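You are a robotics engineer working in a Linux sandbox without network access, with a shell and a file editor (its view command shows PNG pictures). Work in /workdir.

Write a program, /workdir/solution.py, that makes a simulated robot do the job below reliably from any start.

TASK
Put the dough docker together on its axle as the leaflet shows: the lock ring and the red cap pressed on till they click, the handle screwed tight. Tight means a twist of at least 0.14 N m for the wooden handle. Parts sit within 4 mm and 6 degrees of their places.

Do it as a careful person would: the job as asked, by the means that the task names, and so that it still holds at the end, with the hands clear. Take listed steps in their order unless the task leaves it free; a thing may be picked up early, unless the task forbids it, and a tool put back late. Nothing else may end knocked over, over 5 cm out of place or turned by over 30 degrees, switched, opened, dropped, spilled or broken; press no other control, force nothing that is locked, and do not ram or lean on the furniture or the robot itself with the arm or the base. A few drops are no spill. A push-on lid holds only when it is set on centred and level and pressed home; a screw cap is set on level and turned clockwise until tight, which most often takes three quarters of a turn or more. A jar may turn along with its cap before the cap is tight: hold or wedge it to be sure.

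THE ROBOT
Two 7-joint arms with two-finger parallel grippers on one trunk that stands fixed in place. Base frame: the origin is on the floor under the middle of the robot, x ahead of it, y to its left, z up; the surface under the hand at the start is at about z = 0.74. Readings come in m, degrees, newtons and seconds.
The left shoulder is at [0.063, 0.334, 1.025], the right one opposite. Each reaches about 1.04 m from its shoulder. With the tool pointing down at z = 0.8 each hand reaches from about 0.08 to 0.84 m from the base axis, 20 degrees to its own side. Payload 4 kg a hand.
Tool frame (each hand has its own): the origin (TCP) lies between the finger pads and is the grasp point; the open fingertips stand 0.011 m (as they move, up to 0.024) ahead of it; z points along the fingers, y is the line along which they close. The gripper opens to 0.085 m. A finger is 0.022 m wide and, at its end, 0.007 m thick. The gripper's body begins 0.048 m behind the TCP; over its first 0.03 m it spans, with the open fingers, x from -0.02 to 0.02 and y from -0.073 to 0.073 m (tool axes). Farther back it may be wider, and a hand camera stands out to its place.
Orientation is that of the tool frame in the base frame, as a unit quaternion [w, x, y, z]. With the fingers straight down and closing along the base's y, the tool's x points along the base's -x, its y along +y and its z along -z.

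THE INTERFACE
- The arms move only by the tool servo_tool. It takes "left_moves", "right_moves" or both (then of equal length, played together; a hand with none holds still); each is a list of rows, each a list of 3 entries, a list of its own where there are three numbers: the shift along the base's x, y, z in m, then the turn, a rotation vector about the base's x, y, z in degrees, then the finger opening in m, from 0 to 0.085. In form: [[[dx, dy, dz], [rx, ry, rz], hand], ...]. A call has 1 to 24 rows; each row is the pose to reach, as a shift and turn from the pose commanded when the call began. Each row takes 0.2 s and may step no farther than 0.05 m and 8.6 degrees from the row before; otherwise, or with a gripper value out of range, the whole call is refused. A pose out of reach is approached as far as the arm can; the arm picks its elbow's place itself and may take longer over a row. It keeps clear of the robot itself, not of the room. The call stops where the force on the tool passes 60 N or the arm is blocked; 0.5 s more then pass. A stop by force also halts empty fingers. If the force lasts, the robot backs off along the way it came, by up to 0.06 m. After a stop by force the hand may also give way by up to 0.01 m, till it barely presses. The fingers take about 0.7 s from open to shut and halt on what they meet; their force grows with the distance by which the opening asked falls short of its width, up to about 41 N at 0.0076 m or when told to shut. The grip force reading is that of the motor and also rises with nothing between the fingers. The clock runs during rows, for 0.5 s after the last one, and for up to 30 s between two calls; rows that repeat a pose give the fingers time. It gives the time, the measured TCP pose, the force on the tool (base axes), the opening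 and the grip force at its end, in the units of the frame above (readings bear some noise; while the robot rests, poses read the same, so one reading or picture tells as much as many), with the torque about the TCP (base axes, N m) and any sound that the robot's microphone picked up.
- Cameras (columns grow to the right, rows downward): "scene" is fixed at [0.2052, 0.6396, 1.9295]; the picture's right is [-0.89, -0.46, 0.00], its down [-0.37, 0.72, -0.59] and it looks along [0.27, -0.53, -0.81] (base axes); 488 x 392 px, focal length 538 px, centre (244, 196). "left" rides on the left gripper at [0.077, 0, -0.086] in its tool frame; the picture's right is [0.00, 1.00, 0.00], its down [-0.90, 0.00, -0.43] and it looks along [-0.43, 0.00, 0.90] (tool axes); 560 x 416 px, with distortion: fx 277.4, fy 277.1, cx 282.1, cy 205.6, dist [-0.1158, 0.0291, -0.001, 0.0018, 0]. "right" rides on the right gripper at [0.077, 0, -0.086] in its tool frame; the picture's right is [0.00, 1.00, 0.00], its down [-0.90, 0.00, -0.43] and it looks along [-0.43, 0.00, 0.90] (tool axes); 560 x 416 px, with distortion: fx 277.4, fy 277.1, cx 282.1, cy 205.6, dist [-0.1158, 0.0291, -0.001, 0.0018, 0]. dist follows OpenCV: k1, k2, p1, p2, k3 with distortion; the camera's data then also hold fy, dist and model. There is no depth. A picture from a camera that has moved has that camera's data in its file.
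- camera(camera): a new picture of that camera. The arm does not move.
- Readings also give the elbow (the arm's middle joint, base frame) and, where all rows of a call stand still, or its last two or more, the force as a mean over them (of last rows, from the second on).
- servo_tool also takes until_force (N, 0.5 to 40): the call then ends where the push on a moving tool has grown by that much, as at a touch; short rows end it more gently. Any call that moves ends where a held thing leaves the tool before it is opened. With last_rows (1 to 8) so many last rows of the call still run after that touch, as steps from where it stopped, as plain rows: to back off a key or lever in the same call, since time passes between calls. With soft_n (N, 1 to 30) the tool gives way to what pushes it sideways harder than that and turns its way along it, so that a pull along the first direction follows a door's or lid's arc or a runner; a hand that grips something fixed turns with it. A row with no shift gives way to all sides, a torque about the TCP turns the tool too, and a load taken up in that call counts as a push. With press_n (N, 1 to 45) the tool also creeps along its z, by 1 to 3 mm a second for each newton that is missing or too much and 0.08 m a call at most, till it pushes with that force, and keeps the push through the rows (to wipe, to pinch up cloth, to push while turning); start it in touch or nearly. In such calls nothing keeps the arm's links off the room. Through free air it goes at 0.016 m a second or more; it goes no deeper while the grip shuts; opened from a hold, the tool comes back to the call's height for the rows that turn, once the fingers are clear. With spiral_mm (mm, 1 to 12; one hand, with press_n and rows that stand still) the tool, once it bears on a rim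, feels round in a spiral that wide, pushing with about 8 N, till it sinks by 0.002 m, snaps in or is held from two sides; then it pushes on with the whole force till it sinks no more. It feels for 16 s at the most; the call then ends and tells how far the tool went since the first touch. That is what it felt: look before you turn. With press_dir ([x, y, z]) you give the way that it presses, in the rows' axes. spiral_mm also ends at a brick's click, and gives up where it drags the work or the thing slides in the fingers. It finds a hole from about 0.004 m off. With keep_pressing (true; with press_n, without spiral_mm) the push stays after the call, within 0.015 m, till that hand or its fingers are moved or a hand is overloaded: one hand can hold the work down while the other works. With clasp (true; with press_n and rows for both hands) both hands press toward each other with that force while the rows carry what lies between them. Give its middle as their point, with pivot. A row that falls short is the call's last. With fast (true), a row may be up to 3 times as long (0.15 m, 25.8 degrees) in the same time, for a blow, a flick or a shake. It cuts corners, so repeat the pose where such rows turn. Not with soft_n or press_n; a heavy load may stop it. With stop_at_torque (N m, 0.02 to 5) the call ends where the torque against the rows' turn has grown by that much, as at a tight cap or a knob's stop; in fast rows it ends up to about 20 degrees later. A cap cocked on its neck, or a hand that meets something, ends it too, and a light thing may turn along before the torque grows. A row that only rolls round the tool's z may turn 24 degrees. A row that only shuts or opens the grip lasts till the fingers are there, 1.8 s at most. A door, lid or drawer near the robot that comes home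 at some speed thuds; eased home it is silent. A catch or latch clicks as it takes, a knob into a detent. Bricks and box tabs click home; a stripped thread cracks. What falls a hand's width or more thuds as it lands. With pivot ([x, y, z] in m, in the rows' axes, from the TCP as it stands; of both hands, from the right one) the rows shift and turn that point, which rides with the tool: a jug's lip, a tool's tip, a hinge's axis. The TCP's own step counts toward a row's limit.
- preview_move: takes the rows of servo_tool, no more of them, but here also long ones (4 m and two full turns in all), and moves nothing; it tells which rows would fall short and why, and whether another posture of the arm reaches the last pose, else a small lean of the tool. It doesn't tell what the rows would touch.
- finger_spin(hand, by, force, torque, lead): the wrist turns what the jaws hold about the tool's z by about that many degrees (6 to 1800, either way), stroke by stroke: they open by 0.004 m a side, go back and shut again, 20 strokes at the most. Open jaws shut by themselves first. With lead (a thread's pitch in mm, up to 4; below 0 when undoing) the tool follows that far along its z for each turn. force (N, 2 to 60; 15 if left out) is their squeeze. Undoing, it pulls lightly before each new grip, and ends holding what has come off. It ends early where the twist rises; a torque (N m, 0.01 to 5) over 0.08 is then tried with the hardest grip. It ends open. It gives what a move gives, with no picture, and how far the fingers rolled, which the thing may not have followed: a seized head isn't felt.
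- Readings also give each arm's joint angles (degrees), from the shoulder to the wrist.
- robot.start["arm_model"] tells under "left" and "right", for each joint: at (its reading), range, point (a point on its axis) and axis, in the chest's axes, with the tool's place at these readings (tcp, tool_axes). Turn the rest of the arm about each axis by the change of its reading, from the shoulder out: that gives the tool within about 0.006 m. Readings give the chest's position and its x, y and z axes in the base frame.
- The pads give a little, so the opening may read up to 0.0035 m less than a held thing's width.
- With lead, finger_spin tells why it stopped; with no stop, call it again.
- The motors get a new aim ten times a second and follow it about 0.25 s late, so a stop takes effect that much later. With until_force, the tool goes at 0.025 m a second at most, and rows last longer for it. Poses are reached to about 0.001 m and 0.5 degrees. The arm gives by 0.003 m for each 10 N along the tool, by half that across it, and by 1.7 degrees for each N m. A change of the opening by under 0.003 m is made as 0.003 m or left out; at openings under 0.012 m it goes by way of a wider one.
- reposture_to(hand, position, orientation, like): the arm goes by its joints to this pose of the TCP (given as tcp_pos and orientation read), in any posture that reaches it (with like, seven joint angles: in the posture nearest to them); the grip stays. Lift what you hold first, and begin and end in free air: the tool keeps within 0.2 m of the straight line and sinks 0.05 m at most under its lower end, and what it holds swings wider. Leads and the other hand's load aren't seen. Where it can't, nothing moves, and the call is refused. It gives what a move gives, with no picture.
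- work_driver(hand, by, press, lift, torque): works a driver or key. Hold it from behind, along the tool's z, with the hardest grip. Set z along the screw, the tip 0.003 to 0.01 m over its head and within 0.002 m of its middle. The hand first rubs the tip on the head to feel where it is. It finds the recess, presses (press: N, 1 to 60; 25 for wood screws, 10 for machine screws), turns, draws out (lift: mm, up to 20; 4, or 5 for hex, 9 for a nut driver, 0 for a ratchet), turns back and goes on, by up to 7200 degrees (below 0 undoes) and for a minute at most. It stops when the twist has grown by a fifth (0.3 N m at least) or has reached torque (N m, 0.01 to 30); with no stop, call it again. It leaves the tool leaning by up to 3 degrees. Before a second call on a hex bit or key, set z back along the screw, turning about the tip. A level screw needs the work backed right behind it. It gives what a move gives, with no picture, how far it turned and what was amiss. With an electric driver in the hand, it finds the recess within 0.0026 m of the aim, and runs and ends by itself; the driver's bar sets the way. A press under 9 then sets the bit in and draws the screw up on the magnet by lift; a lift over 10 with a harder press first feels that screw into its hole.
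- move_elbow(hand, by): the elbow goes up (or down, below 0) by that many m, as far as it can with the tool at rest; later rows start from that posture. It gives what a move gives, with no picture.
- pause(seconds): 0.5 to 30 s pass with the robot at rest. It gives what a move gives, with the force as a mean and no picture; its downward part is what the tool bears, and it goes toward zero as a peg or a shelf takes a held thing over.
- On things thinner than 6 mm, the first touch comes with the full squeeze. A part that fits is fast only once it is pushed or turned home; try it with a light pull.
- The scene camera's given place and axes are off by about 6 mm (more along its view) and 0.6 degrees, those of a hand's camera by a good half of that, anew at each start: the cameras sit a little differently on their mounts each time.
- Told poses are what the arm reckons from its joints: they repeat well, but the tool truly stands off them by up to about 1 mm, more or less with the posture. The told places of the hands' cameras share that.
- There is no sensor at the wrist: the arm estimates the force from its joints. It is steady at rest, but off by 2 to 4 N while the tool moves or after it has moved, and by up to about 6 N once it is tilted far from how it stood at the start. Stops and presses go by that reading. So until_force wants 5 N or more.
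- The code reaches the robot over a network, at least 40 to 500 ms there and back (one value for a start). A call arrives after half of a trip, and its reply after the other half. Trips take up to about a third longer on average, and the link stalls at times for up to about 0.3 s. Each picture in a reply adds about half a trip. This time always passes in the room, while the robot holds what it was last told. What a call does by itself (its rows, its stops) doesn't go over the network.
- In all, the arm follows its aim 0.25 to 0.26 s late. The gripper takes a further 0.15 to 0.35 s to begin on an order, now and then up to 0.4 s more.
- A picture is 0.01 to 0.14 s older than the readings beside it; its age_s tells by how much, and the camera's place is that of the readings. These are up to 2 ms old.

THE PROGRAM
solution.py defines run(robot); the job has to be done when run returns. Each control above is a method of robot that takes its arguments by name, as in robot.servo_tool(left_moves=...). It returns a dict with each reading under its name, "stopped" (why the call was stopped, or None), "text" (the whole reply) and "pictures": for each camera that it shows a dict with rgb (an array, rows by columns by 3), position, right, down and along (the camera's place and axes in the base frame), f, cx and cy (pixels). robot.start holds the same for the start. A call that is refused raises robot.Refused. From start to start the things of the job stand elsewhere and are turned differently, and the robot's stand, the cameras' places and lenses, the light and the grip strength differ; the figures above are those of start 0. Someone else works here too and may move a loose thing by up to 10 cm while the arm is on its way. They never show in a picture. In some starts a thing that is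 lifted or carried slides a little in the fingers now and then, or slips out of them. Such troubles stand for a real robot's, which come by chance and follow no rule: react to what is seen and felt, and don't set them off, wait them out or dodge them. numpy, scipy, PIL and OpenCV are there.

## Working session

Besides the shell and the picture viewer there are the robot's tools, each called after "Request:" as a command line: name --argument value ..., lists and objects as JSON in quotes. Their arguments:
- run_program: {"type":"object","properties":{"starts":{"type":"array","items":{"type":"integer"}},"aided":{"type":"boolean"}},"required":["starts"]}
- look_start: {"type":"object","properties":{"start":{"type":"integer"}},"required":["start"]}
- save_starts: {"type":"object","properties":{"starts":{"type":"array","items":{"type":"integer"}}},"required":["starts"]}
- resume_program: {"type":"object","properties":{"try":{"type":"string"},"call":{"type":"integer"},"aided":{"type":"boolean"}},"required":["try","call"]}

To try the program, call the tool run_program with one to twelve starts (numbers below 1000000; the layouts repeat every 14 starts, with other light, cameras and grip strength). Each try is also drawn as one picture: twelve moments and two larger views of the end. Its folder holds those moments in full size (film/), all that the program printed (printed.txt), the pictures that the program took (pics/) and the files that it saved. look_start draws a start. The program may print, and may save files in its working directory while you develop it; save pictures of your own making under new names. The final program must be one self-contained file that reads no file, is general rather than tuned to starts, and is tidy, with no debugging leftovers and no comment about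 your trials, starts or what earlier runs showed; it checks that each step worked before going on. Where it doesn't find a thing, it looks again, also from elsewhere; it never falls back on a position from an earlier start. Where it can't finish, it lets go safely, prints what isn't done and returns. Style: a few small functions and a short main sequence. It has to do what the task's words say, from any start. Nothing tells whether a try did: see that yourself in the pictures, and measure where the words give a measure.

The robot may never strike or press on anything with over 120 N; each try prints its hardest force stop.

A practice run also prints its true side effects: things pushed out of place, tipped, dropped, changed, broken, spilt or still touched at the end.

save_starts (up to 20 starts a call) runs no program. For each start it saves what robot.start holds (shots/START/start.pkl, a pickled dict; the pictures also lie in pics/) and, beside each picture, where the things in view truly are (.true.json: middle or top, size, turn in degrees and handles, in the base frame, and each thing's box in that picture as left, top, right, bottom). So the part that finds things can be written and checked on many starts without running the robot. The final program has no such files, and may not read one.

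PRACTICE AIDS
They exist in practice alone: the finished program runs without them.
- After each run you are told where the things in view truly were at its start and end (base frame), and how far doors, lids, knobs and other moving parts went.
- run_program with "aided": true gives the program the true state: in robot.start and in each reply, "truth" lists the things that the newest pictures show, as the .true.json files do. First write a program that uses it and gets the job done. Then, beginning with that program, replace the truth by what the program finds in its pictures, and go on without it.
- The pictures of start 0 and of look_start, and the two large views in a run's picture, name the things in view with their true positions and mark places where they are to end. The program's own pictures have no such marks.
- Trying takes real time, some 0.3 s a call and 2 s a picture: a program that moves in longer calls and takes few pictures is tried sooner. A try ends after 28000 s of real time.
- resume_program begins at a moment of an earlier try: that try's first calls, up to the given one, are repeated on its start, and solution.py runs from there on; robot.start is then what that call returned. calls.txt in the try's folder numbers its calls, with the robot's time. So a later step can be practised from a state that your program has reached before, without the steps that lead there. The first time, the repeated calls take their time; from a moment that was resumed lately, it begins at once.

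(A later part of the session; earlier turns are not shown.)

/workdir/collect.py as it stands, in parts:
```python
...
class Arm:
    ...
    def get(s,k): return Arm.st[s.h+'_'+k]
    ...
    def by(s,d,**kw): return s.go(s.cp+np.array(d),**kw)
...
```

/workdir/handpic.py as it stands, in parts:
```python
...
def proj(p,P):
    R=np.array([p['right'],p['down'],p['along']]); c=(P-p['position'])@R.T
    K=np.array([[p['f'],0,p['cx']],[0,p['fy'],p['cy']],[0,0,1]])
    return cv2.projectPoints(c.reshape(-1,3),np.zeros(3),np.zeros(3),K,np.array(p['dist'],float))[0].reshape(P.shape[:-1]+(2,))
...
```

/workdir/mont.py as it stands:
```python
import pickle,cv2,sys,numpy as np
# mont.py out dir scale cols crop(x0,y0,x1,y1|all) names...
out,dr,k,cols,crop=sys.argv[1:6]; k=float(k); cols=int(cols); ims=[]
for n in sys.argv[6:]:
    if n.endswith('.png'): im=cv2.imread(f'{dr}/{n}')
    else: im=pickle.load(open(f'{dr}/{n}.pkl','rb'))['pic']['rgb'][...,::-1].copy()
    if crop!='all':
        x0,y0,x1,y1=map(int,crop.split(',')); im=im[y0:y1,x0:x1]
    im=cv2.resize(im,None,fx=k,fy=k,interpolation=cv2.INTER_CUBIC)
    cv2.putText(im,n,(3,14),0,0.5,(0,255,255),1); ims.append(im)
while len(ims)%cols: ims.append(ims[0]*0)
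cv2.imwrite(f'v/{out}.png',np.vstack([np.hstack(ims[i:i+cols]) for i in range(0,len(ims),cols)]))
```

Request:
run_program --starts '[7,9,11,13,24,26]' --aided true

```text
start 7: the program ran to its end; ended at 152 s after 103 calls; force stops 0; side effects: none; picture: runs/009_start7/film.png
truly, at the start (base frame, m): brass collar middle [0.566, -0.125, 0.756], turned -177.0 degrees; brass collar middle [0.57, -0.031, 0.756], turned -133.0 degrees; square core middle [0.768, -0.274, 0.805], turned 167.0 degrees; spiked wheel middle [0.748, 0.028, 0.757], turned -58.0 degrees; spacer ring middle [0.657, -0.137, 0.757], turned -8.0 degrees; spiked wheel middle [0.738, 0.156, 0.757], turned -90.0 degrees; spacer ring middle [0.715, -0.413, 0.757], turned 34.0 degrees; spiked wheel middle [0.772, 0.263, 0.757], turned -56.0 degrees; spacer ring middle [0.682, -0.282, 0.757], turned 125.0 degrees; spiked wheel middle [0.65, 0.068, 0.757], turned -150.0 degrees; spacer ring middle [0.819, -0.361, 0.754], turned 108.0 degrees; spiked wheel middle [0.626, 0.174, 0.757], turned 25.0 degrees; lock ring middle [0.625, 0.276, 0.756], turned -132.0 degrees; wooden handle middle [0.652, -0.222, 0.764], turned -19.0 degrees; handle cap middle [0.537, -0.076, 0.76], turned -12.0 degrees; docker axle middle [0.673, -0.069, 0.856], turned -90.0 degrees
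truly, at the end (base frame, m): brass collar middle [0.566, -0.125, 0.756], turned -177.0 degrees; brass collar middle [0.57, -0.031, 0.756], turned -133.0 degrees; square core middle [0.768, -0.274, 0.805], turned 167.0 degrees; spiked wheel middle [0.748, 0.028, 0.757], turned -58.0 degrees; spacer ring middle [0.657, -0.137, 0.757], turned -8.0 degrees; spiked wheel middle [0.738, 0.156, 0.757], turned -90.0 degrees; spacer ring middle [0.715, -0.413, 0.757], turned 34.0 degrees; spiked wheel middle [0.772, 0.263, 0.757], turned -56.0 degrees; spacer ring middle [0.682, -0.282, 0.757], turned 125.0 degrees; spiked wheel middle [0.65, 0.068, 0.757], turned -150.0 degrees; spacer ring middle [0.819, -0.361, 0.754], turned 108.0 degrees; spiked wheel middle [0.626, 0.174, 0.757], turned 25.0 degrees; lock ring middle [0.625, 0.276, 0.756], turned -132.0 degrees; wooden handle middle [0.652, -0.222, 0.764], turned -19.0 degrees; handle cap middle [0.537, -0.076, 0.76], turned -12.0 degrees; wooden tray middle [0.547, 0.671, 0.755], turned -90.0 degrees
[-18.4, -11.0, 9.1, 113.3, -1.1, 57.6, 8.1] [0.3594 0.4796 1.0794] 13.8
[-17.5, -11.0, 9.9, 113.1, -0.9, 57.8, 7.8] [ 0.3599 -0.4799  1.0804] 24.9

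start 9: the program ran to its end; ended at 178 s after 96 calls; force stops 0; side effects: none; picture: runs/009_start9/film.png
truly, at the start (base frame, m): brass collar middle [0.508, 0.092, 0.756], turned 31.0 degrees; brass collar middle [0.475, -0.188, 0.756], turned 134.0 degrees; square core middle [0.748, -0.206, 0.805], turned -30.0 degrees; spiked wheel middle [0.755, -0.03, 0.757], turned -96.0 degrees; spacer ring middle [0.669, -0.21, 0.757], turned -102.0 degrees; spiked wheel middle [0.592, -0.058, 0.757], turned 26.0 degrees; spacer ring middle [0.742, -0.453, 0.757], turned 133.0 degrees; spiked wheel middle [0.668, 0.242, 0.757], turned -143.0 degrees; spacer ring middle [0.64, -0.266, 0.757], turned -152.0 degrees; spiked wheel middle [0.682, 0.048, 0.757], turned 87.0 degrees; spacer ring middle [0.621, -0.436, 0.757], turned -125.0 degrees; spiked wheel middle [0.679, 0.134, 0.757], turned 85.0 degrees; lock ring middle [0.772, 0.297, 0.755], turned 84.0 degrees; wooden handle middle [0.679, -0.15, 0.764], turned 169.0 degrees; handle cap middle [0.503, -0.253, 0.76], turned -21.0 degrees; docker axle middle [0.655, -0.1, 0.856], turned -94.0 degrees
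truly, at the end (base frame, m): brass collar middle [0.508, 0.092, 0.756], turned 31.0 degrees; brass collar middle [0.475, -0.188, 0.756], turned 134.0 degrees; square core middle [0.748, -0.206, 0.805], turned -30.0 degrees; spiked wheel middle [0.755, -0.03, 0.757], turned -96.0 degrees; spacer ring middle [0.669, -0.21, 0.757], turned -102.0 degrees; spiked wheel middle [0.592, -0.058, 0.757], turned 26.0 degrees; spacer ring middle [0.742, -0.453, 0.757], turned 133.0 degrees; spiked wheel middle [0.668, 0.242, 0.757], turned -143.0 degrees; spacer ring middle [0.64, -0.266, 0.757], turned -152.0 degrees; spiked wheel middle [0.682, 0.048, 0.757], turned 87.0 degrees; spacer ring middle [0.621, -0.436, 0.757], turned -125.0 degrees; spiked wheel middle [0.679, 0.134, 0.757], turned 85.0 degrees; lock ring middle [0.772, 0.297, 0.755], turned 84.0 degrees; wooden handle middle [0.679, -0.15, 0.764], turned 169.0 degrees; handle cap middle [0.503, -0.253, 0.76], turned -21.0 degrees; wooden tray middle [0.576, 0.646, 0.755], turned -94.0 degrees
[-17.9, -10.9, 9.7, 113.2, -1.1, 57.7, 8.2] [0.36   0.4799 1.08  ] 14.6
[-18.3, -10.8, 9.4, 113.0, -1.2, 57.9, 8.4] [ 0.3601 -0.4802  1.0798] 26.0

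start 11: the program ran to its end; ended at 149 s after 110 calls; force stops 0; side effects: none; picture: runs/009_start11/film.png
truly, at the start (base frame, m): brass collar middle [0.577, -0.005, 0.756], turned 100.0 degrees; brass collar middle [0.617, -0.359, 0.756], turned 53.0 degrees; square core middle [0.629, -0.12, 0.805], turned 153.0 degrees; spiked wheel middle [0.75, 0.044, 0.757], turned -82.0 degrees; spacer ring middle [0.732, -0.183, 0.757], turned 173.0 degrees; spiked wheel middle [0.671, 0.202, 0.757], turned -114.0 degrees; spacer ring middle [0.776, -0.34, 0.757], turned 63.0 degrees; spiked wheel middle [0.787, 0.268, 0.756], turned -32.0 degrees; spacer ring middle [0.645, -0.203, 0.757], turned -122.0 degrees; spiked wheel middle [0.6, 0.077, 0.757], turned -172.0 degrees; spacer ring middle [0.692, -0.354, 0.757], turned -90.0 degrees; spiked wheel middle [0.596, 0.311, 0.757], turned -29.0 degrees; lock ring middle [0.737, 0.374, 0.755], turned 109.0 degrees; wooden handle middle [0.681, 0.027, 0.764], turned -179.0 degrees; handle cap middle [0.588, -0.058, 0.76], turned 54.0 degrees; docker axle middle [0.676, -0.037, 0.856], turned -84.0 degrees
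truly, at the end (base frame, m): brass collar middle [0.577, -0.005, 0.756], turned 100.0 degrees; brass collar middle [0.617, -0.359, 0.756], turned 53.0 degrees; square core middle [0.629, -0.12, 0.805], turned 153.0 degrees; spiked wheel middle [0.75, 0.044, 0.757], turned -82.0 degrees; spacer ring middle [0.732, -0.183, 0.757], turned 173.0 degrees; spiked wheel middle [0.671, 0.202, 0.757], turned -114.0 degrees; spacer ring middle [0.776, -0.34, 0.757], turned 63.0 degrees; spiked wheel middle [0.787, 0.268, 0.756], turned -32.0 degrees; spacer ring middle [0.645, -0.203, 0.757], turned -122.0 degrees; spiked wheel middle [0.6, 0.077, 0.757], turned -172.0 degrees; spacer ring middle [0.692, -0.354, 0.757], turned -90.0 degrees; spiked wheel middle [0.596, 0.311, 0.757], turned -29.0 degrees; lock ring middle [0.737, 0.374, 0.755], turned 109.0 degrees; wooden handle middle [0.681, 0.027, 0.764], turned -179.0 degrees; handle cap middle [0.588, -0.058, 0.76], turned 54.0 degrees; wooden tray middle [0.476, 0.686, 0.755], turned -84.0 degrees
[-19.7, -10.7, 7.8, 113.0, -1.1, 57.9, 8.0] [0.3603 0.4795 1.0799] 13.2
[-19.5, -11.0, 8.1, 113.4, -1.2, 57.5, 8.5] [ 0.3596 -0.4796  1.0793] 26.4

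start 13: the program ran to its end; ended at 145 s after 103 calls; force stops 0; side effects: none; picture: runs/009_start13/film.png
truly, at the start (base frame, m): brass collar middle [0.485, -0.109, 0.756], turned -76.0 degrees; brass collar middle [0.466, -0.047, 0.756], turned 147.0 degrees; square core middle [0.604, -0.182, 0.805], turned 106.0 degrees; spiked wheel middle [0.711, 0.075, 0.757], turned -93.0 degrees; spacer ring middle [0.711, -0.111, 0.757], turned -68.0 degrees; spiked wheel middle [0.738, 0.183, 0.757], turned 146.0 degrees; spacer ring middle [0.708, -0.33, 0.757], turned -60.0 degrees; spiked wheel middle [0.595, 0.302, 0.754], turned -133.0 degrees; spacer ring middle [0.639, -0.273, 0.757], turned 112.0 degrees; spiked wheel middle [0.624, -0.041, 0.757], turned 118.0 degrees; spacer ring middle [0.631, -0.456, 0.757], turned 137.0 degrees; spiked wheel middle [0.569, 0.093, 0.757], turned -44.0 degrees; lock ring middle [0.679, 0.289, 0.756], turned -18.0 degrees; wooden handle middle [0.729, -0.277, 0.764], turned 163.0 degrees; handle cap middle [0.553, -0.157, 0.76], turned -101.0 degrees; docker axle middle [0.638, -0.107, 0.856], turned -90.0 degrees
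truly, at the end (base frame, m): brass collar middle [0.485, -0.109, 0.756], turned -76.0 degrees; brass collar middle [0.466, -0.047, 0.756], turned 147.0 degrees; square core middle [0.604, -0.182, 0.805], turned 106.0 degrees; spiked wheel middle [0.711, 0.075, 0.757], turned -93.0 degrees; spacer ring middle [0.711, -0.111, 0.757], turned -68.0 degrees; spiked wheel middle [0.738, 0.183, 0.757], turned 146.0 degrees; spacer ring middle [0.708, -0.33, 0.757], turned -60.0 degrees; spiked wheel middle [0.595, 0.302, 0.754], turned -133.0 degrees; spacer ring middle [0.639, -0.273, 0.757], turned 112.0 degrees; spiked wheel middle [0.624, -0.041, 0.757], turned 118.0 degrees; spacer ring middle [0.631, -0.456, 0.757], turned 137.0 degrees; spiked wheel middle [0.569, 0.093, 0.757], turned -44.0 degrees; lock ring middle [0.679, 0.289, 0.756], turned -18.0 degrees; wooden handle middle [0.729, -0.277, 0.764], turned 163.0 degrees; handle cap middle [0.553, -0.157, 0.76], turned -101.0 degrees; wooden tray middle [0.51, 0.633, 0.755], turned -90.0 degrees
[-19.9, -10.8, 7.8, 113.2, -1.2, 57.7, 8.6] [0.3599 0.4802 1.08  ] 13.7
[-18.4, -10.9, 9.1, 113.2, -1.2, 57.8, 7.9] [ 0.3601 -0.4788  1.0801] 25.3

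start 24: the program ran to its end; ended at 146 s after 96 calls; force stops 0; side effects: none; picture: runs/009_start24/film.png
truly, at the start (base frame, m): brass collar middle [0.48, 0.116, 0.744], turned -15.0 degrees; brass collar middle [0.504, 0.044, 0.756], turned 4.0 degrees; square core middle [0.669, 0.155, 0.805], turned 75.0 degrees; spiked wheel middle [0.754, 0.178, 0.757], turned -163.0 degrees; spacer ring middle [0.641, -0.102, 0.757], turned -77.0 degrees; spiked wheel middle [0.734, 0.319, 0.757], turned -87.0 degrees; spacer ring middle [0.751, -0.156, 0.757], turned 170.0 degrees; spiked wheel middle [0.689, 0.423, 0.757], turned 90.0 degrees; spacer ring middle [0.743, 0.09, 0.757], turned 110.0 degrees; spiked wheel middle [0.61, 0.239, 0.757], turned -167.0 degrees; spacer ring middle [0.718, -0.266, 0.757], turned 58.0 degrees; spiked wheel middle [0.801, 0.357, 0.757], turned -88.0 degrees; lock ring middle [0.605, 0.411, 0.756], turned 173.0 degrees; wooden handle middle [0.645, -0.024, 0.764], turned 99.0 degrees; handle cap middle [0.522, -0.096, 0.76], turned -109.0 degrees; docker axle middle [0.682, 0.091, 0.856], turned -87.0 degrees
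truly, at the end (base frame, m): brass collar middle [0.48, 0.116, 0.744], turned -15.0 degrees; brass collar middle [0.504, 0.044, 0.756], turned 4.0 degrees; square core middle [0.669, 0.155, 0.805], turned 75.0 degrees; spiked wheel middle [0.754, 0.178, 0.757], turned -163.0 degrees; spacer ring middle [0.641, -0.102, 0.757], turned -77.0 degrees; spiked wheel middle [0.734, 0.319, 0.757], turned -87.0 degrees; spacer ring middle [0.751, -0.156, 0.757], turned 170.0 degrees; spiked wheel middle [0.689, 0.423, 0.757], turned 90.0 degrees; spacer ring middle [0.743, 0.09, 0.757], turned 110.0 degrees; spiked wheel middle [0.61, 0.239, 0.757], turned -167.0 degrees; spacer ring middle [0.718, -0.266, 0.757], turned 58.0 degrees; spiked wheel middle [0.801, 0.357, 0.757], turned -88.0 degrees; lock ring middle [0.605, 0.411, 0.756], turned 173.0 degrees; wooden handle middle [0.645, -0.024, 0.764], turned 99.0 degrees; handle cap middle [0.522, -0.096, 0.76], turned -109.0 degrees
[-18.7, -10.9, 9.1, 113.2, -1.4, 57.6, 8.4] [0.3606 0.4802 1.0797] 12.2
[-17.2, -10.9, 9.7, 113.1, -0.4, 57.9, 7.5] [ 0.3601 -0.4794  1.0796] 25.6

start 26: the program ran to its end; ended at 144 s after 103 calls; force stops 0; side effects: none; picture: runs/009_start26/film.png
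truly, at the start (base frame, m): brass collar middle [0.519, -0.419, 0.756], turned -173.0 degrees; brass collar middle [0.517, -0.185, 0.756], turned -142.0 degrees; square core middle [0.741, -0.246, 0.805], turned 145.0 degrees; spiked wheel middle [0.789, -0.043, 0.757], turned -18.0 degrees; spacer ring middle [0.74, -0.125, 0.757], turned -86.0 degrees; spiked wheel middle [0.775, 0.06, 0.757], turned -99.0 degrees; spacer ring middle [0.6, -0.517, 0.757], turned -81.0 degrees; spiked wheel middle [0.837, 0.134, 0.757], turned -156.0 degrees; spacer ring middle [0.75, -0.362, 0.757], turned 168.0 degrees; spiked wheel middle [0.662, -0.078, 0.757], turned -91.0 degrees; spacer ring middle [0.582, -0.449, 0.757], turned 79.0 degrees; spiked wheel middle [0.677, 0.113, 0.757], turned 177.0 degrees; lock ring middle [0.663, 0.184, 0.756], turned 72.0 degrees; wooden handle middle [0.695, -0.3, 0.764], turned 52.0 degrees; handle cap middle [0.579, -0.146, 0.76], turned -92.0 degrees; docker axle middle [0.677, -0.153, 0.856], turned -99.0 degrees
truly, at the end (base frame, m): brass collar middle [0.519, -0.419, 0.756], turned -173.0 degrees; brass collar middle [0.517, -0.185, 0.756], turned -142.0 degrees; square core middle [0.741, -0.246, 0.805], turned 145.0 degrees; spiked wheel middle [0.789, -0.043, 0.757], turned -18.0 degrees; spacer ring middle [0.74, -0.125, 0.757], turned -86.0 degrees; spiked wheel middle [0.775, 0.06, 0.757], turned -99.0 degrees; spacer ring middle [0.6, -0.517, 0.757], turned -81.0 degrees; spiked wheel middle [0.837, 0.134, 0.757], turned -156.0 degrees; spacer ring middle [0.75, -0.362, 0.757], turned 168.0 degrees; spiked wheel middle [0.662, -0.078, 0.757], turned -91.0 degrees; spacer ring middle [0.582, -0.449, 0.757], turned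 79.0 degrees; spiked wheel middle [0.677, 0.113, 0.757], turned 177.0 degrees; lock ring middle [0.663, 0.184, 0.756], turned 72.0 degrees; wooden handle middle [0.695, -0.3, 0.764], turned 52.0 degrees; handle cap middle [0.579, -0.146, 0.76], turned -92.0 degrees
[-17.5, -10.9, 9.8, 113.2, -0.9, 57.7, 7.9] [0.3602 0.4799 1.0798] 12.8
[-19.1, -10.6, 8.6, 112.9, -1.4, 57.9, 8.4] [ 0.361  -0.4794  1.08  ] 24.1
```

```bash
cd /workdir; python3 mont.py a runs 0.75 4 20,20,540,290 007_start0/sv_left2 007_start3/sv_left2 007_start4/sv_left2 007_start5/sv_left2 007_start6/sv_left2 007_start8/sv_left2 009_start7/sv_left2 009_start9/sv_left2 009_start11/sv_left2 009_start13/sv_left2 009_start24/sv_left2 009_start26/sv_left2 007_start3/sv_right0 007_start5/sv_right0 007_start6/sv_right0 007_start8/sv_right0 009_start7/sv_right0 009_start9/sv_right0 009_start11/sv_right0 009_start26/sv_right0
```

```text
(no output)
```

View /workdir/v/a.png

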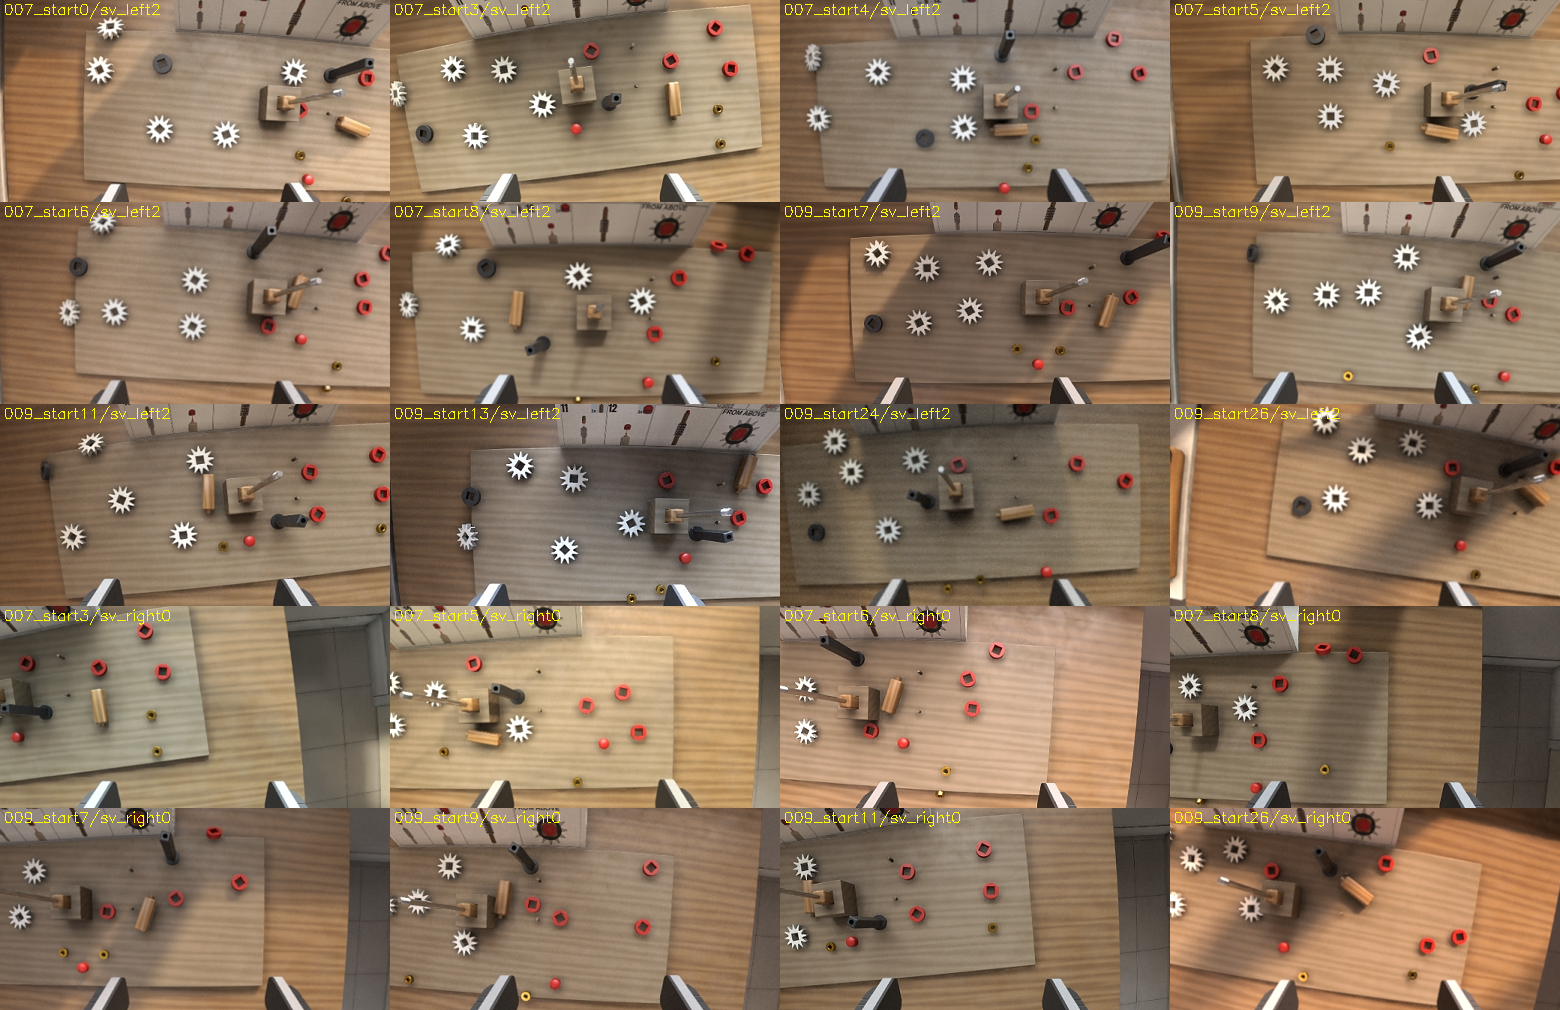

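```bash
mkdir -p /workdir/src; cd /workdir; cat > src/a_geometry.py <<'E'
"""Puts the dough docker together on its axle, in the order of its leaflet.

Poses are 4x4 matrices in the base frame, lengths are in m, angles in degrees.
A part's frame lies in its middle, with z along its bore, upward when it is mounted.
"""
import itertools

import cv2
import numpy as np
from scipy.spatial.transform import Rotation

MM = 0.001
UP = np.array([0.0, 0.0, 1.0])


# ---------------------------------------------------------------- geometry

def frame(axes=np.eye(3), at=(0, 0, 0)):
    pose = np.eye(4)
    pose[:3, :3], pose[:3, 3] = axes, at
    return pose


def turn(degrees):
    return Rotation.from_rotvec(degrees, degrees=True).as_matrix()


def turn_between(start, end):
    """The rotation vector, in base axes, that takes one pose's axes to another's."""
    return Rotation.from_matrix(end[:3, :3] @ start[:3, :3].T).as_rotvec(degrees=True)


def nudged(pose, shift=(0, 0, 0), rotation=(0, 0, 0)):
    return frame(turn(rotation) @ pose[:3, :3], pose[:3, 3] + shift)


def upright(at, yaw=0.0):
    return frame(turn(yaw * UP), at)


def carry(pose, points):
    return np.asarray(points) @ pose[:3, :3].T + pose[:3, 3]


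def unit(vectors):
    return vectors / (np.linalg.norm(vectors, axis=-1, keepdims=True) + 1e-12)


def heading(azimuth):
    return np.array([np.cos(np.radians(azimuth)), np.sin(np.radians(azimuth)), 0.0])


def bearing(vector):
    return np.degrees(np.arctan2(vector[1], vector[0]))


def wrap(angle, period=360):
    return (angle + period / 2) % period - period / 2


def lean(pose):
    """The angle between a pose's z and the vertical."""
    return np.degrees(np.arccos(np.clip(pose[2, 2], -1, 1)))


def apart(a, b):
    """The level distance between two poses."""
    return np.linalg.norm(a[:2, 3] - b[:2, 3])


def tool_axes(azimuth, tilt):
    """Fingers down and tilted toward the azimuth, with the camera on that side."""
    return turn(azimuth * UP) @ turn([0, -tilt, 0]) @ np.diag([1.0, -1.0, -1.0])


# ---------------------------------------------------------------- the hand

def fingertip(gap):
    """How far the fingertips stand ahead of the TCP at this opening."""
    return np.sqrt(0.057 ** 2 - (gap / 2 - 0.005) ** 2) - 0.0325


def hand_boxes(gap):
    """Boxes (low corner, high corner) in the tool frame: six of the fingers, then the rest."""
    half, tip = gap / 2, fingertip(gap)
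    finger = [((-0.011, half, tip - 0.038), (0.011, half + 0.007, tip)),
              ((-0.008, half, tip - 0.045), (0.008, half + 0.012, tip - 0.006)),
              ((-0.019, half, -0.090), (0.019, half + 0.033, tip - 0.043))]
    other = [((x0, -y1, z0), (x1, -y0, z1)) for (x0, y0, z0), (x1, y1, z1) in finger]
    return np.array(finger + other + [
        ((-0.020, -0.040, -0.100), (0.020, 0.040, -0.048)),
        ((-0.010, -0.072, -0.090), (0.010, 0.072, -0.060)),
        ((-0.038, -0.038, -0.310), (0.038, 0.038, -0.100)),
        ((-0.055, -0.016, -0.120), (-0.028, 0.016, -0.082)),
        ((0.040, -0.016, -0.122), (0.100, 0.016, -0.082)),
        ((0.035, -0.047, -0.170), (0.084, 0.047, -0.138))])


def box_points(box, spacing):
    """A grid of points on the faces of a box."""
    sides = [np.linspace(a, b, 2 + int((b - a) / spacing)) for a, b in zip(*box)]
    grid = np.stack(np.meshgrid(*sides), -1).reshape(-1, 3)
    return grid[((grid == box[0]) | (grid == box[1])).any(1)]


E
cat > src/b_shapes.py <<'E'
# ---------------------------------------------------------------- the parts

def polar(radii, angles):
    return np.stack([radii * np.cos(np.radians(angles)), radii * np.sin(np.radians(angles))], -1)


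def circle(width):
    return polar(width / 2, np.arange(0, 360, 10))


def square(width, rounding=0.0):
    corners = np.repeat(np.arange(45, 360, 90), 4 if rounding else 1)
    arcs = corners + np.tile([-45, -15, 15, 45] if rounding else [0], 4)
    return polar((width / 2 - rounding) * np.sqrt(2), corners) + polar(rounding, arcs)


def star(width, root):
    angles = (np.arange(0, 360, 30)[:, None] + [-11.5, -1.5, 1.5, 11.5]).ravel()
    return polar(np.tile([root, width, width, root], 12) / 2, angles)


def polygon_edges(polygon, outward, low, high):
    """Points along a prism's edges: place, direction, and the normals of the two faces there."""
    sides = np.roll(polygon, -1, 0) - polygon
    along = np.c_[unit(sides), np.zeros(len(sides))]
    normals = outward * np.cross(along, UP)
    for i, (corner, side) in enumerate(zip(polygon, sides)):
        count = max(1, round(np.linalg.norm(side) / 1.5))
        for share, (z, face) in itertools.product((np.arange(count) + 0.5) / count, ((low, -UP), (high, UP))):
            yield np.r_[corner + share * side, z], along[i], normals[i], face
        if outward > 0 and np.cross(along[i - 1], along[i])[2] > 0:
            for z in np.arange(low + 1, high, 2.0):
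                yield np.r_[corner, z], UP, normals[i - 1], normals[i]


def radius_table(polygon):
    """A polygon's distance from its middle, for each degree from -180 on."""
    if polygon is None:
        return np.zeros(361)
    rim = np.linspace(polygon, np.roll(polygon, -1, 0), 60, endpoint=False).reshape(-1, 2)
    return np.interp(np.arange(-180, 181), bearing(rim.T), np.hypot(*rim.T), period=360)


class Shape:
    """A stack of prisms, each (outline, bore, low, high) in mm, and the colour it is told by."""

    def __init__(self, colour, *prisms, by_face=False):
        self.colour, self.by_face = colour, by_face
        edges = [edge for outline, bore, low, high in prisms
                 for polygon, outward in ((outline, 1), (bore, -1)) if polygon is not None
                 for edge in polygon_edges(polygon, outward, low, high)]
        self.points, self.along, self.side, self.face = np.array(edges).transpose(1, 0, 2)
        self.points = self.points * MM
        self.solids = [(radius_table(outline) * MM, radius_table(bore) * MM, low * MM, high * MM)
                       for outline, bore, low, high in prisms]
        self.radius = np.hypot(*self.points.T[:2]).max()
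        self.height = np.ptp(self.points[:, 2])

    def contains(self, points):
        x, y, z = np.moveaxis(points, -1, 0)
        radius, angle = np.hypot(x, y), np.rint(bearing((x, y)) + 180).astype(int)
        return np.any([(z > low) & (z < high) & (radius < outer[angle]) & (radius >= inner[angle])
                       for outer, inner, low, high in self.solids], 0)

    def edges_from(self, eye):
        """The points of the silhouette (or of the nearer end's rim), their direction and their outward way."""
        sight = unit(eye - self.points)
        side_seen, face_seen = (sight * self.side).sum(1) > 0, (sight * self.face).sum(1) > 0
        if self.by_face:
            keep = face_seen & (self.face[:, 2] != 0)
            return self.points[keep], self.along[keep], self.side[keep]
        keep = np.flatnonzero(side_seen != face_seen)
        outward = unit(self.side + self.face)[keep]
        steps = np.geomspace(0.001, self.height + 2 * self.radius, 16)
        rays = (self.points[keep] + 0.0002 * outward)[:, None] + sight[keep, None] * np.r_[steps, -steps][:, None]
        free = ~self.contains(rays).any(1)
        return self.points[keep[free]], self.along[keep[free]], outward[free]


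SHAPES = {
    'collar': Shape('brass', (circle(20), circle(9), -4, 4)),
    'core': Shape('dark', (circle(31), None, -52.5, -47.5), (square(16), None, -47.5, 52.5)),
    'wheel': Shape('white', (star(56, 35), square(17), -5, 5), by_face=True),
    'spacer': Shape('red', (circle(32), square(17), -5, 5)),
    'lock ring': Shape('dark', (circle(39), square(17), -4.5, 4.5)),
    'handle': Shape('wood', (square(24, 4), None, -38.5, 31.5), (circle(8), None, 31.5, 38.5)),
    'cap': Shape('red', (circle(22), None, -8.5, 3.5), (circle(17), None, 3.5, 6.5), (circle(9), None, 6.5, 8.5)),
}


E
cat > src/c_fit.py <<'E'
# ---------------------------------------------------------------- fitting shapes to pictures

# How the logarithms of red, green and blue change from the wood around to a thing of each colour.
COLOURS = {'red': (1.0, -1.4, 0.4), 'brass': (-0.5, 1.4, -0.9), 'white': (-0.3, 0.0, 0.9),
           'dark': (-1.6, 0.0, 1.1), 'wood': (1.8, 0.0, -1.5), 'steel': (-1.8, 0.0, 1.8)}


def sample(image, pixels):
    return cv2.remap(image, pixels.astype(np.float32), None, cv2.INTER_LINEAR, borderMode=cv2.BORDER_REPLICATE)


class View:
    """A picture of a hand's camera, and the part of it that the hand itself doesn't hide."""

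    def __init__(self, picture, arm):
        self.arm, self.lens, self.tool, self.gap = arm, picture, arm.pose, arm.gap
        self.rgb = cv2.GaussianBlur(picture['rgb'].astype(np.float32), (0, 0), 0.6)
        axes = np.transpose([picture['right'], picture['down'], picture['along']])
        self.told = frame(Rotation.from_matrix(axes).as_matrix(), picture['position'])
        self.mask_hand()

    @property
    def pose(self):
        return self.told @ self.arm.mount_error

    def mask_hand(self):
        self.clear = np.zeros(self.rgb.shape[:2], np.uint8)
        self.clear[3:-3, 3:-3] = 1
        boxes = [np.maximum(box_points(box, 0.01), (-1, -1, -0.06)) for box in hand_boxes(self.gap)[:7]]
        for a, b in ((0, 1), (3, 4), (2, 2), (5, 5), (6, 6)):
            pixels = self.project(carry(self.tool, np.r_[boxes[a], boxes[b]]))
            cv2.fillConvexPoly(self.clear, cv2.convexHull(np.rint(pixels).astype(np.int32)), 0)
        self.clear = cv2.erode(self.clear, np.ones((5, 5), np.uint8))

    def project(self, points):
        pose, lens = self.pose, self.lens
        local = (points - pose[:3, 3]) @ pose[:3, :3]
        x, y = np.moveaxis(np.clip(local[..., :2] / np.maximum(local[..., 2:], 1e-3), -2, 2), -1, 0)
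        k1, k2, p1, p2, k3 = lens['dist']
        r2 = x * x + y * y
        gain = 1 + r2 * (k1 + r2 * (k2 + r2 * k3))
        return np.stack([lens['cx'] + lens['f'] * (x * gain + 2 * p1 * x * y + p2 * (r2 + 2 * x * x)),
                         lens['cy'] + lens['fy'] * (y * gain + 2 * p2 * x * y + p1 * (r2 + 2 * y * y))], -1)

    def shows(self, pixels):
        columns, rows = np.moveaxis(np.clip(pixels, 0, np.array(self.clear.shape[::-1]) - 1).astype(int), -1, 0)
        return self.clear[rows, columns] > 0

    def pixels_per_metre(self, point):
        return self.lens['f'] / max((point - self.pose[:3, 3]) @ self.pose[:3, 2], 0.02)


def match_edges(view, shape, pose, reach):
    """Looks up to `reach` pixels to both sides of the shape's edges for an edge of its colour.

    Gives the edge points, how their pixels cross the edge as they move, how far off the
    found edges lie (pixels) and how clear they are (0 to 1)."""
    points, along, outward = shape.edges_from(carry(np.linalg.inv(pose), view.pose[:3, 3]))
    points, along, outward = carry(pose, points), along @ pose[:3, :3].T, outward @ pose[:3, :3].T
    pixels = view.project(points)
    seen = view.shows(pixels)
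    if not seen.any():
        return np.zeros((0, 3)), np.zeros((0, 3)), np.zeros(0), np.zeros(0)
    points, along, outward, pixels = points[seen], along[seen], outward[seen], pixels[seen]
    motion = (view.project(points[:, None] + 1e-4 * np.eye(3)) - pixels[:, None]) / 1e-4
    normal = unit(np.einsum('ni,nij->nj', along, motion))[:, ::-1] * (1, -1)
    normal *= np.sign(np.einsum('ni,nij,nj->n', outward, motion, normal))[:, None]
    steps = np.arange(-np.ceil(2 * reach) - 4, np.ceil(2 * reach) + 5) / 2
    profile = sample(view.rgb, pixels[:, None] + steps[:, None] * normal[:, None])
    slope = np.linalg.norm(profile[:, 2:] - profile[:, :-2], axis=2)[:, 2:-2]
    tint = np.log(profile + 12) @ COLOURS[shape.colour]
    clarity = np.clip((tint[:, :-6] - tint[:, 6:]) / 0.3, 0, 1)[:, 1:-1]
    before, here, after = slope[:, :-2], slope[:, 1:-1], slope[:, 2:]
    merit = (here >= np.maximum(before, after)) * np.sqrt(here) * clarity * np.exp(-(steps[4:-4] / reach) ** 2)
    best = np.arange(len(points)), merit.argmax(1)
    finer = 0.25 * (after - before)[best] / np.maximum((2 * here - before - after)[best], 1e-3)
    offset = steps[4:-4][best[1]] + np.clip(finer, -0.25, 0.25)
    return points, np.einsum('nij,nj->ni', motion, normal), offset, clarity[best] * (merit[best] > 0)


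def edge_terms(view, shape, pose, slack):
    """Weighted equations for the shift and turn of a shape that is off by about `slack`."""
    scale = view.pixels_per_metre(pose[:3, 3])
    reach = max(1.5, slack * scale)
    points, crossing, offset, clarity = match_edges(view, shape, pose, reach)
    weight = np.sqrt(clarity / (1 + (offset / (0.4 * reach)) ** 2) * min(1, 0.0015 * scale / 3))
    terms = np.c_[crossing, np.cross(points - pose[:3, 3], crossing) * np.pi / 180]
    return terms * weight[:, None], offset * weight


def fit(views, shape, pose, freedom, slack=0.003):
    """The pose that best fits the pictures; `freedom` is how far it may shift and turn (6 numbers)."""
    guess, stiffness = pose, np.diag(1 / np.square(freedom))
    for share in (1, 1, 0.6, 0.6, 0.3, 0.3, 0, 0):
        terms, offsets = map(np.concatenate, zip(*(edge_terms(v, shape, pose, slack * share) for v in views)))
        moved = np.r_[pose[:3, 3] - guess[:3, 3], turn_between(guess, pose)]
        step = np.linalg.solve(terms.T @ terms + stiffness, terms.T @ offsets - stiffness @ moved)
        pose = nudged(pose, step[:3], step[3:])
    return pose


def support(views, shape, pose):
    """The share of the shape's edges that the pictures show where the pose puts them."""
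    matches = [match_edges(view, shape, pose, 2.0) for view in views]
    found = np.concatenate([clarity * np.exp(-(offset / 1.3) ** 2) for _, _, offset, clarity in matches])
    return found.sum() / max(len(found), 20)


E
cat > dev.py <<'E'
import glob,pickle,json,os,sys,time
import numpy as np
SRC=''.join(open(f).read() for f in sorted(glob.glob('/workdir/src/*.py')))
exec(compile(SRC,'SRC','exec'))
np.set_printoptions(precision=4,suppress=True,linewidth=200)
class FakeArm:
    def __init__(s,name): s.name=name; s.mount_error=np.eye(4)
def load(path,arm):
    d=pickle.load(open(path,'rb')); q=d['q']
    arm.pose=frame(Rotation.from_quat([q[1],q[2],q[3],q[0]]).as_matrix(),d['p']); arm.gap=d['gap']
    v=View(d['pic'],arm); v.truth=d.get('truth'); v.name=os.path.basename(path)[:-4]; return v
NAMES={'brass collar':'collar','square core':'core','spiked wheel':'wheel','spacer ring':'spacer','lock ring':'lock ring','wooden handle':'handle','handle cap':'cap','docker axle':'axle'}
def true_things(start):
    T={}
    for s in (start%14,start%14+14):
      for f in glob.glob(f'/workdir/shots/{s}/pics/*.true.json'):
        for t in json.load(open(f))['things']:
            if t['name'] in NAMES: T[(NAMES[t['name']],tuple(t['centre']))]=t
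    if not any(k[0]=='axle' for k in T):
        c,y={10:([0.682,0.091,0.856],-87),12:([0.677,-0.153,0.856],-99)}[start%14]; T[('axle',tuple(c))]=dict(centre=c,yaw=y,tilt=0)
    return [(k[0],t) for k,t in T.items()]
def true_pose(kind,t):
    if kind=='handle' and t['tilt']>80: return frame(turn(t['yaw']*UP)@turn([0,90,0]),t['centre'])
    return upright(t['centre'],t['yaw'])
def overlay(view,items,centre=None,half=60,k=4,reach=2.0):
    c=view.project(items[0][1][:3,3] if centre is None else centre); o=np.rint(c-half).astype(int)
    M=np.array([[k,0,-k*o[0]],[0,k,-k*o[1]]],float)
    im=cv2.warpAffine(view.lens['rgb'][...,::-1].copy(),M,(2*half*k,2*half*k),flags=cv2.INTER_CUBIC)
    m=cv2.warpAffine(view.clear,M,(2*half*k,2*half*k)); cs,_=cv2.findContours(m,cv2.RETR_LIST,cv2.CHAIN_APPROX_NONE); cv2.drawContours(im,cs,-1,(255,128,0),1)
    for shape,pose in items:
        P,cr,off,cl=match_edges(view,shape,pose,reach)
        for p,f,w in zip(view.project(P),off,cl):
            good=w*np.exp(-(f/1.3)**2)>0.4
            cv2.circle(im,tuple(np.rint((p-o)*k*4).astype(int)),4,(0,255,0) if good else (255,0,255),-1,cv2.LINE_AA,2)
    return im
def label(im,t): cv2.putText(im,t,(3,13),0,0.42,(0,255,255),1,cv2.LINE_AA); return im
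def sheet(ims,cols,name='a'):
    ims=list(ims)
    while len(ims)%cols: ims.append(ims[0]*0)
    cv2.imwrite(f'/workdir/v/{name}.png',np.vstack([np.hstack(ims[i:i+cols]) for i in range(0,len(ims),cols)]))
DATA=sorted(glob.glob('/workdir/runs/00[679]_start*'),key=lambda d:int(d.split('start')[1]))
E
cat > t1.py <<'E'
from dev import *
arms={h:FakeArm(h) for h in('left','right')}
T=true_things(0); ims=[]
for n,h,kind,near in [('cap','right','cap',0),('col','right','collar',(0.551,-0.163)),('colflip','right','collar',(0.439,-0.289)),('han0','right','handle',0),('han1','right','handle',0),('spa','right','spacer',(0.669,-0.44)),('core0','right','core',0),('core1','right','core',0),('wheel','left','wheel',(0.608,0.13)),('lock','left','lock ring',0),('han1','right','cap',0),('han1','right','core',0)]:
    v=load(f'runs/003_start0/{n}.pkl',arms[h])
    t=min([t for k,t in T if k==kind],key=lambda t:np.linalg.norm(np.array(t['centre'][:2])-near))
    t0=time.time(); p0=true_pose(kind,t); p=fit([v],SHAPES[kind],p0,[.01,.01,.01,1e-3,1e-3,10],0.006); dt=time.time()-t0
    s=support([v],SHAPES[kind],p)
    print(n,kind,(p[:3,3]-p0[:3,3])*1000,turn_between(p0,p),round(s,2),round(dt,3))
    ims.append(label(overlay(v,[(SHAPES[kind],p)],half=65,k=3),f'{n} {s:.2f}'))
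sheet(ims,4)
E
python3 t1.py
```

```text
cap cap [-4.1596  3.0936  0.5559] [-0.      0.     -1.7064] 0.97 0.007
col collar [-4.5962  3.751  -0.9393] [ 0.      0.     -0.4079] 0.83 0.006
colflip collar [-4.4491  3.8188 -1.5508] [-0.      0.      0.2681] 0.75 0.008
han0 handle [-3.7095  3.1778 -1.0912] [-0.     -0.      0.1563] 0.59 0.009
han1 handle [-3.2193 -0.6149 -4.2335] [-0.     -0.      0.0236] 0.46 0.009
spa spacer [-3.617   4.2991  0.0988] [-0.      0.     -0.3933] 0.97 0.008
core0 core [-4.1145  5.3797 -0.8965] [ -0.       0.     -15.4558] 0.5 0.009
core1 core [-6.3829  0.9679  1.636 ] [-0.      0.      4.5556] 0.72 0.009
wheel wheel [ -2.3378   3.2375 -10.3954] [-0.     -0.     -2.3846] 0.08 0.008
lock lock ring [-5.8826 -3.9409  8.414 ] [0.     0.     0.5069] 0.87 0.008
han1 cap [-4.47    1.5955 -2.9853] [ 0.      0.     -0.5245] 0.93 0.009
han1 core [-4.2523 -3.0978 -0.346 ] [ -0.      -0.     -11.5062] 0.92 0.009
```

View /workdir/v/a.png

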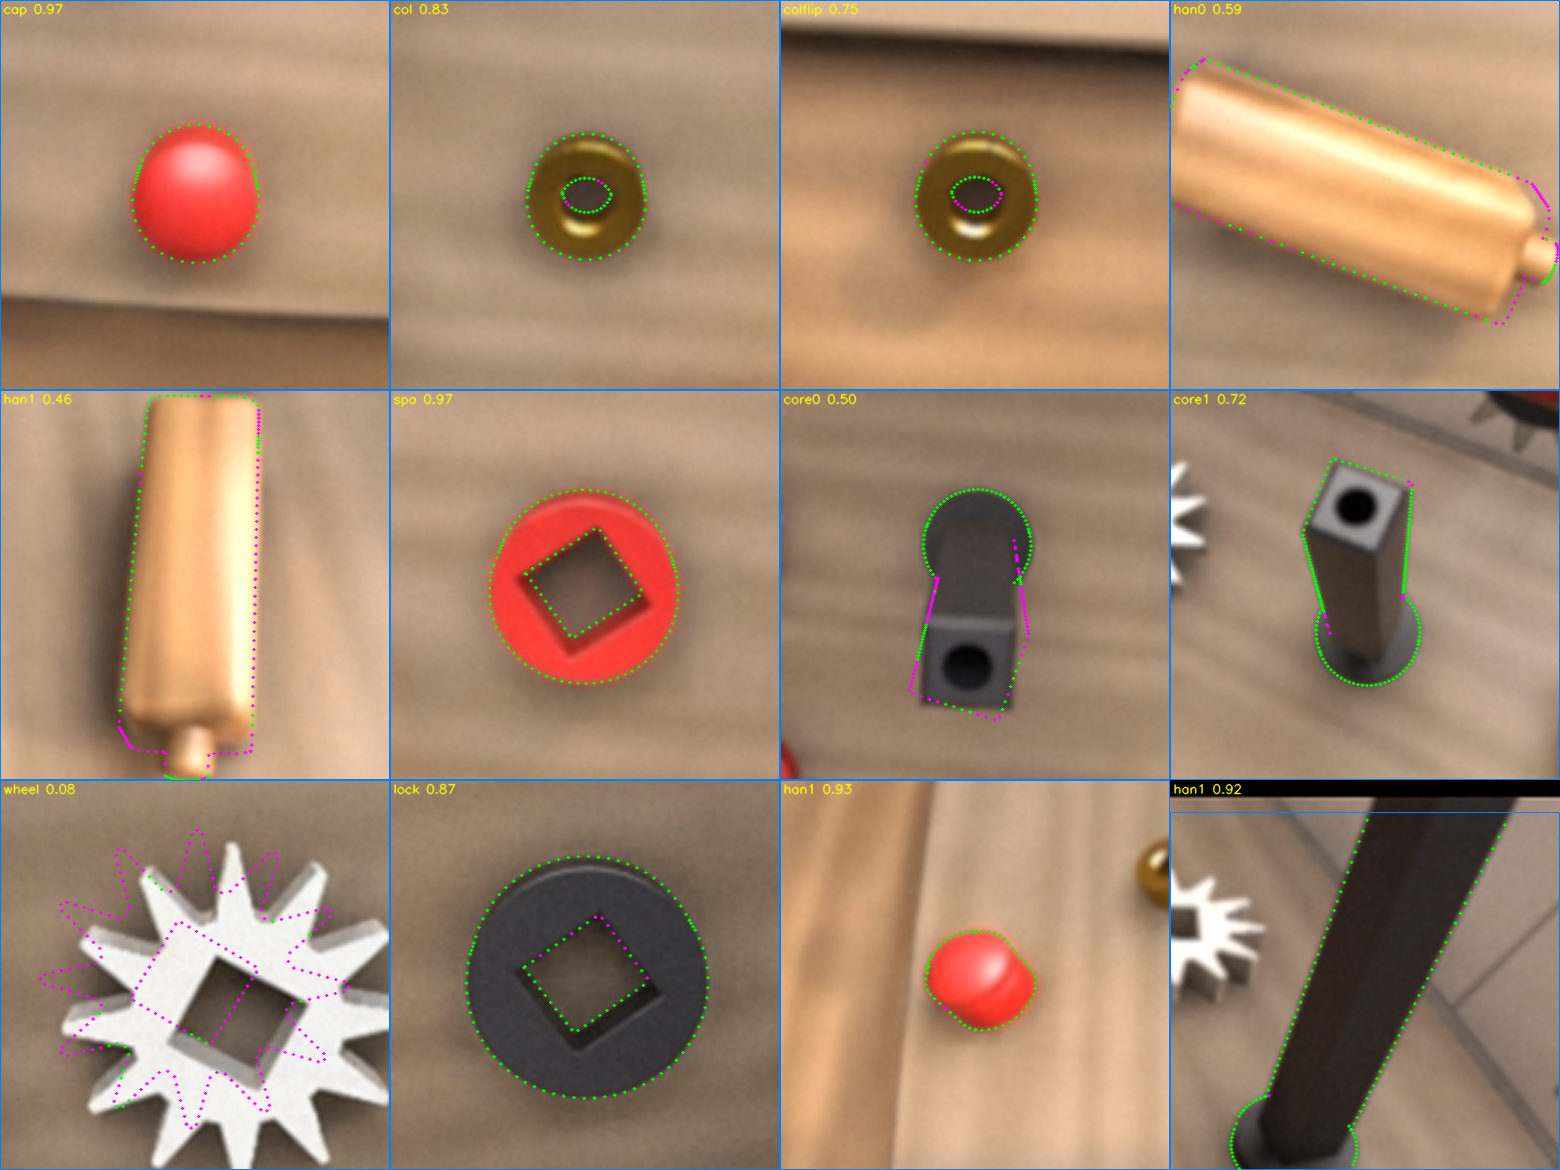

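```bash
cd /workdir; cat > src/d_find.py <<'E'
# ---------------------------------------------------------------- finding things

TABLE_Z, BOARD_Z = 0.740, 0.752
CELL = 0.002
GRID = np.stack(np.meshgrid(np.arange(0.16, 1.0, CELL), np.arange(-0.72, 0.72, CELL), indexing='ij'), -1)


def colour_maps(view, z):
    """How strongly each cell of the level plane at z shows each colour; NaN where it isn't seen."""
    pixels = view.project(np.dstack([GRID, np.full(GRID.shape[:2], z)]))
    seen = view.shows(pixels)
    logs = np.log(sample(view.rgb, pixels) + 12)
    logs[~seen] = np.median(logs[seen], 0) if seen.any() else 3
    around = cv2.medianBlur((80 * (logs - 2.45)).astype(np.uint8), 51) / 80 + 2.456
    maps = {colour: (logs - around) @ weights for colour, weights in COLOURS.items()}
    maps['wood'] = maps['wood'] - np.maximum(maps['red'], 0) - 2 * np.maximum(maps['brass'] - 0.1, 0)
    return {colour: np.where(seen, np.clip(m, -0.2, 0.6), np.nan) for colour, m in maps.items()}


def fuse(maps):
    seen = ~np.isnan(maps)
    return np.where(seen, maps, 0).sum(0) / (seen.sum(0) + 0.2)


E
cat > t2.py <<'E'
from dev import *
ims=[]
for d in [DATA[i] for i in map(int,sys.argv[1:])]:
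    arms={h:FakeArm(h) for h in('left','right')}
    V=[load(f'{d}/sv_{h}{i}.pkl',arms[h]) for h in arms for i in range(5)]
    t0=time.time(); M=[colour_maps(v,0.757) for v in V]; print(d,time.time()-t0)
    for c in ['red','brass','white','dark','wood']:
        f=fuse(np.array([m[c] for m in M]))[80:390,60:-60][::-1,::-1]
        ims.append(label(cv2.cvtColor(cv2.resize(np.clip(f/0.5*255,0,255).astype(np.uint8),None,fx=0.55,fy=0.55,interpolation=cv2.INTER_AREA),cv2.COLOR_GRAY2BGR),d[-7:]+' '+c))
sheet(ims,5)
E
python3 t2.py 0 3 4 6 8 10 11 12
```

```text
/workdir/runs/007_start0 0.7669272422790527
/workdir/runs/007_start4 0.7207417488098145
/workdir/runs/007_start5 0.6223909854888916
/workdir/runs/009_start7 0.64034104347229
/workdir/runs/009_start9 0.627422571182251
/workdir/runs/009_start13 0.6421630382537842
/workdir/runs/009_start24 0.6112086772918701
/workdir/runs/009_start26 0.6138193607330322
```

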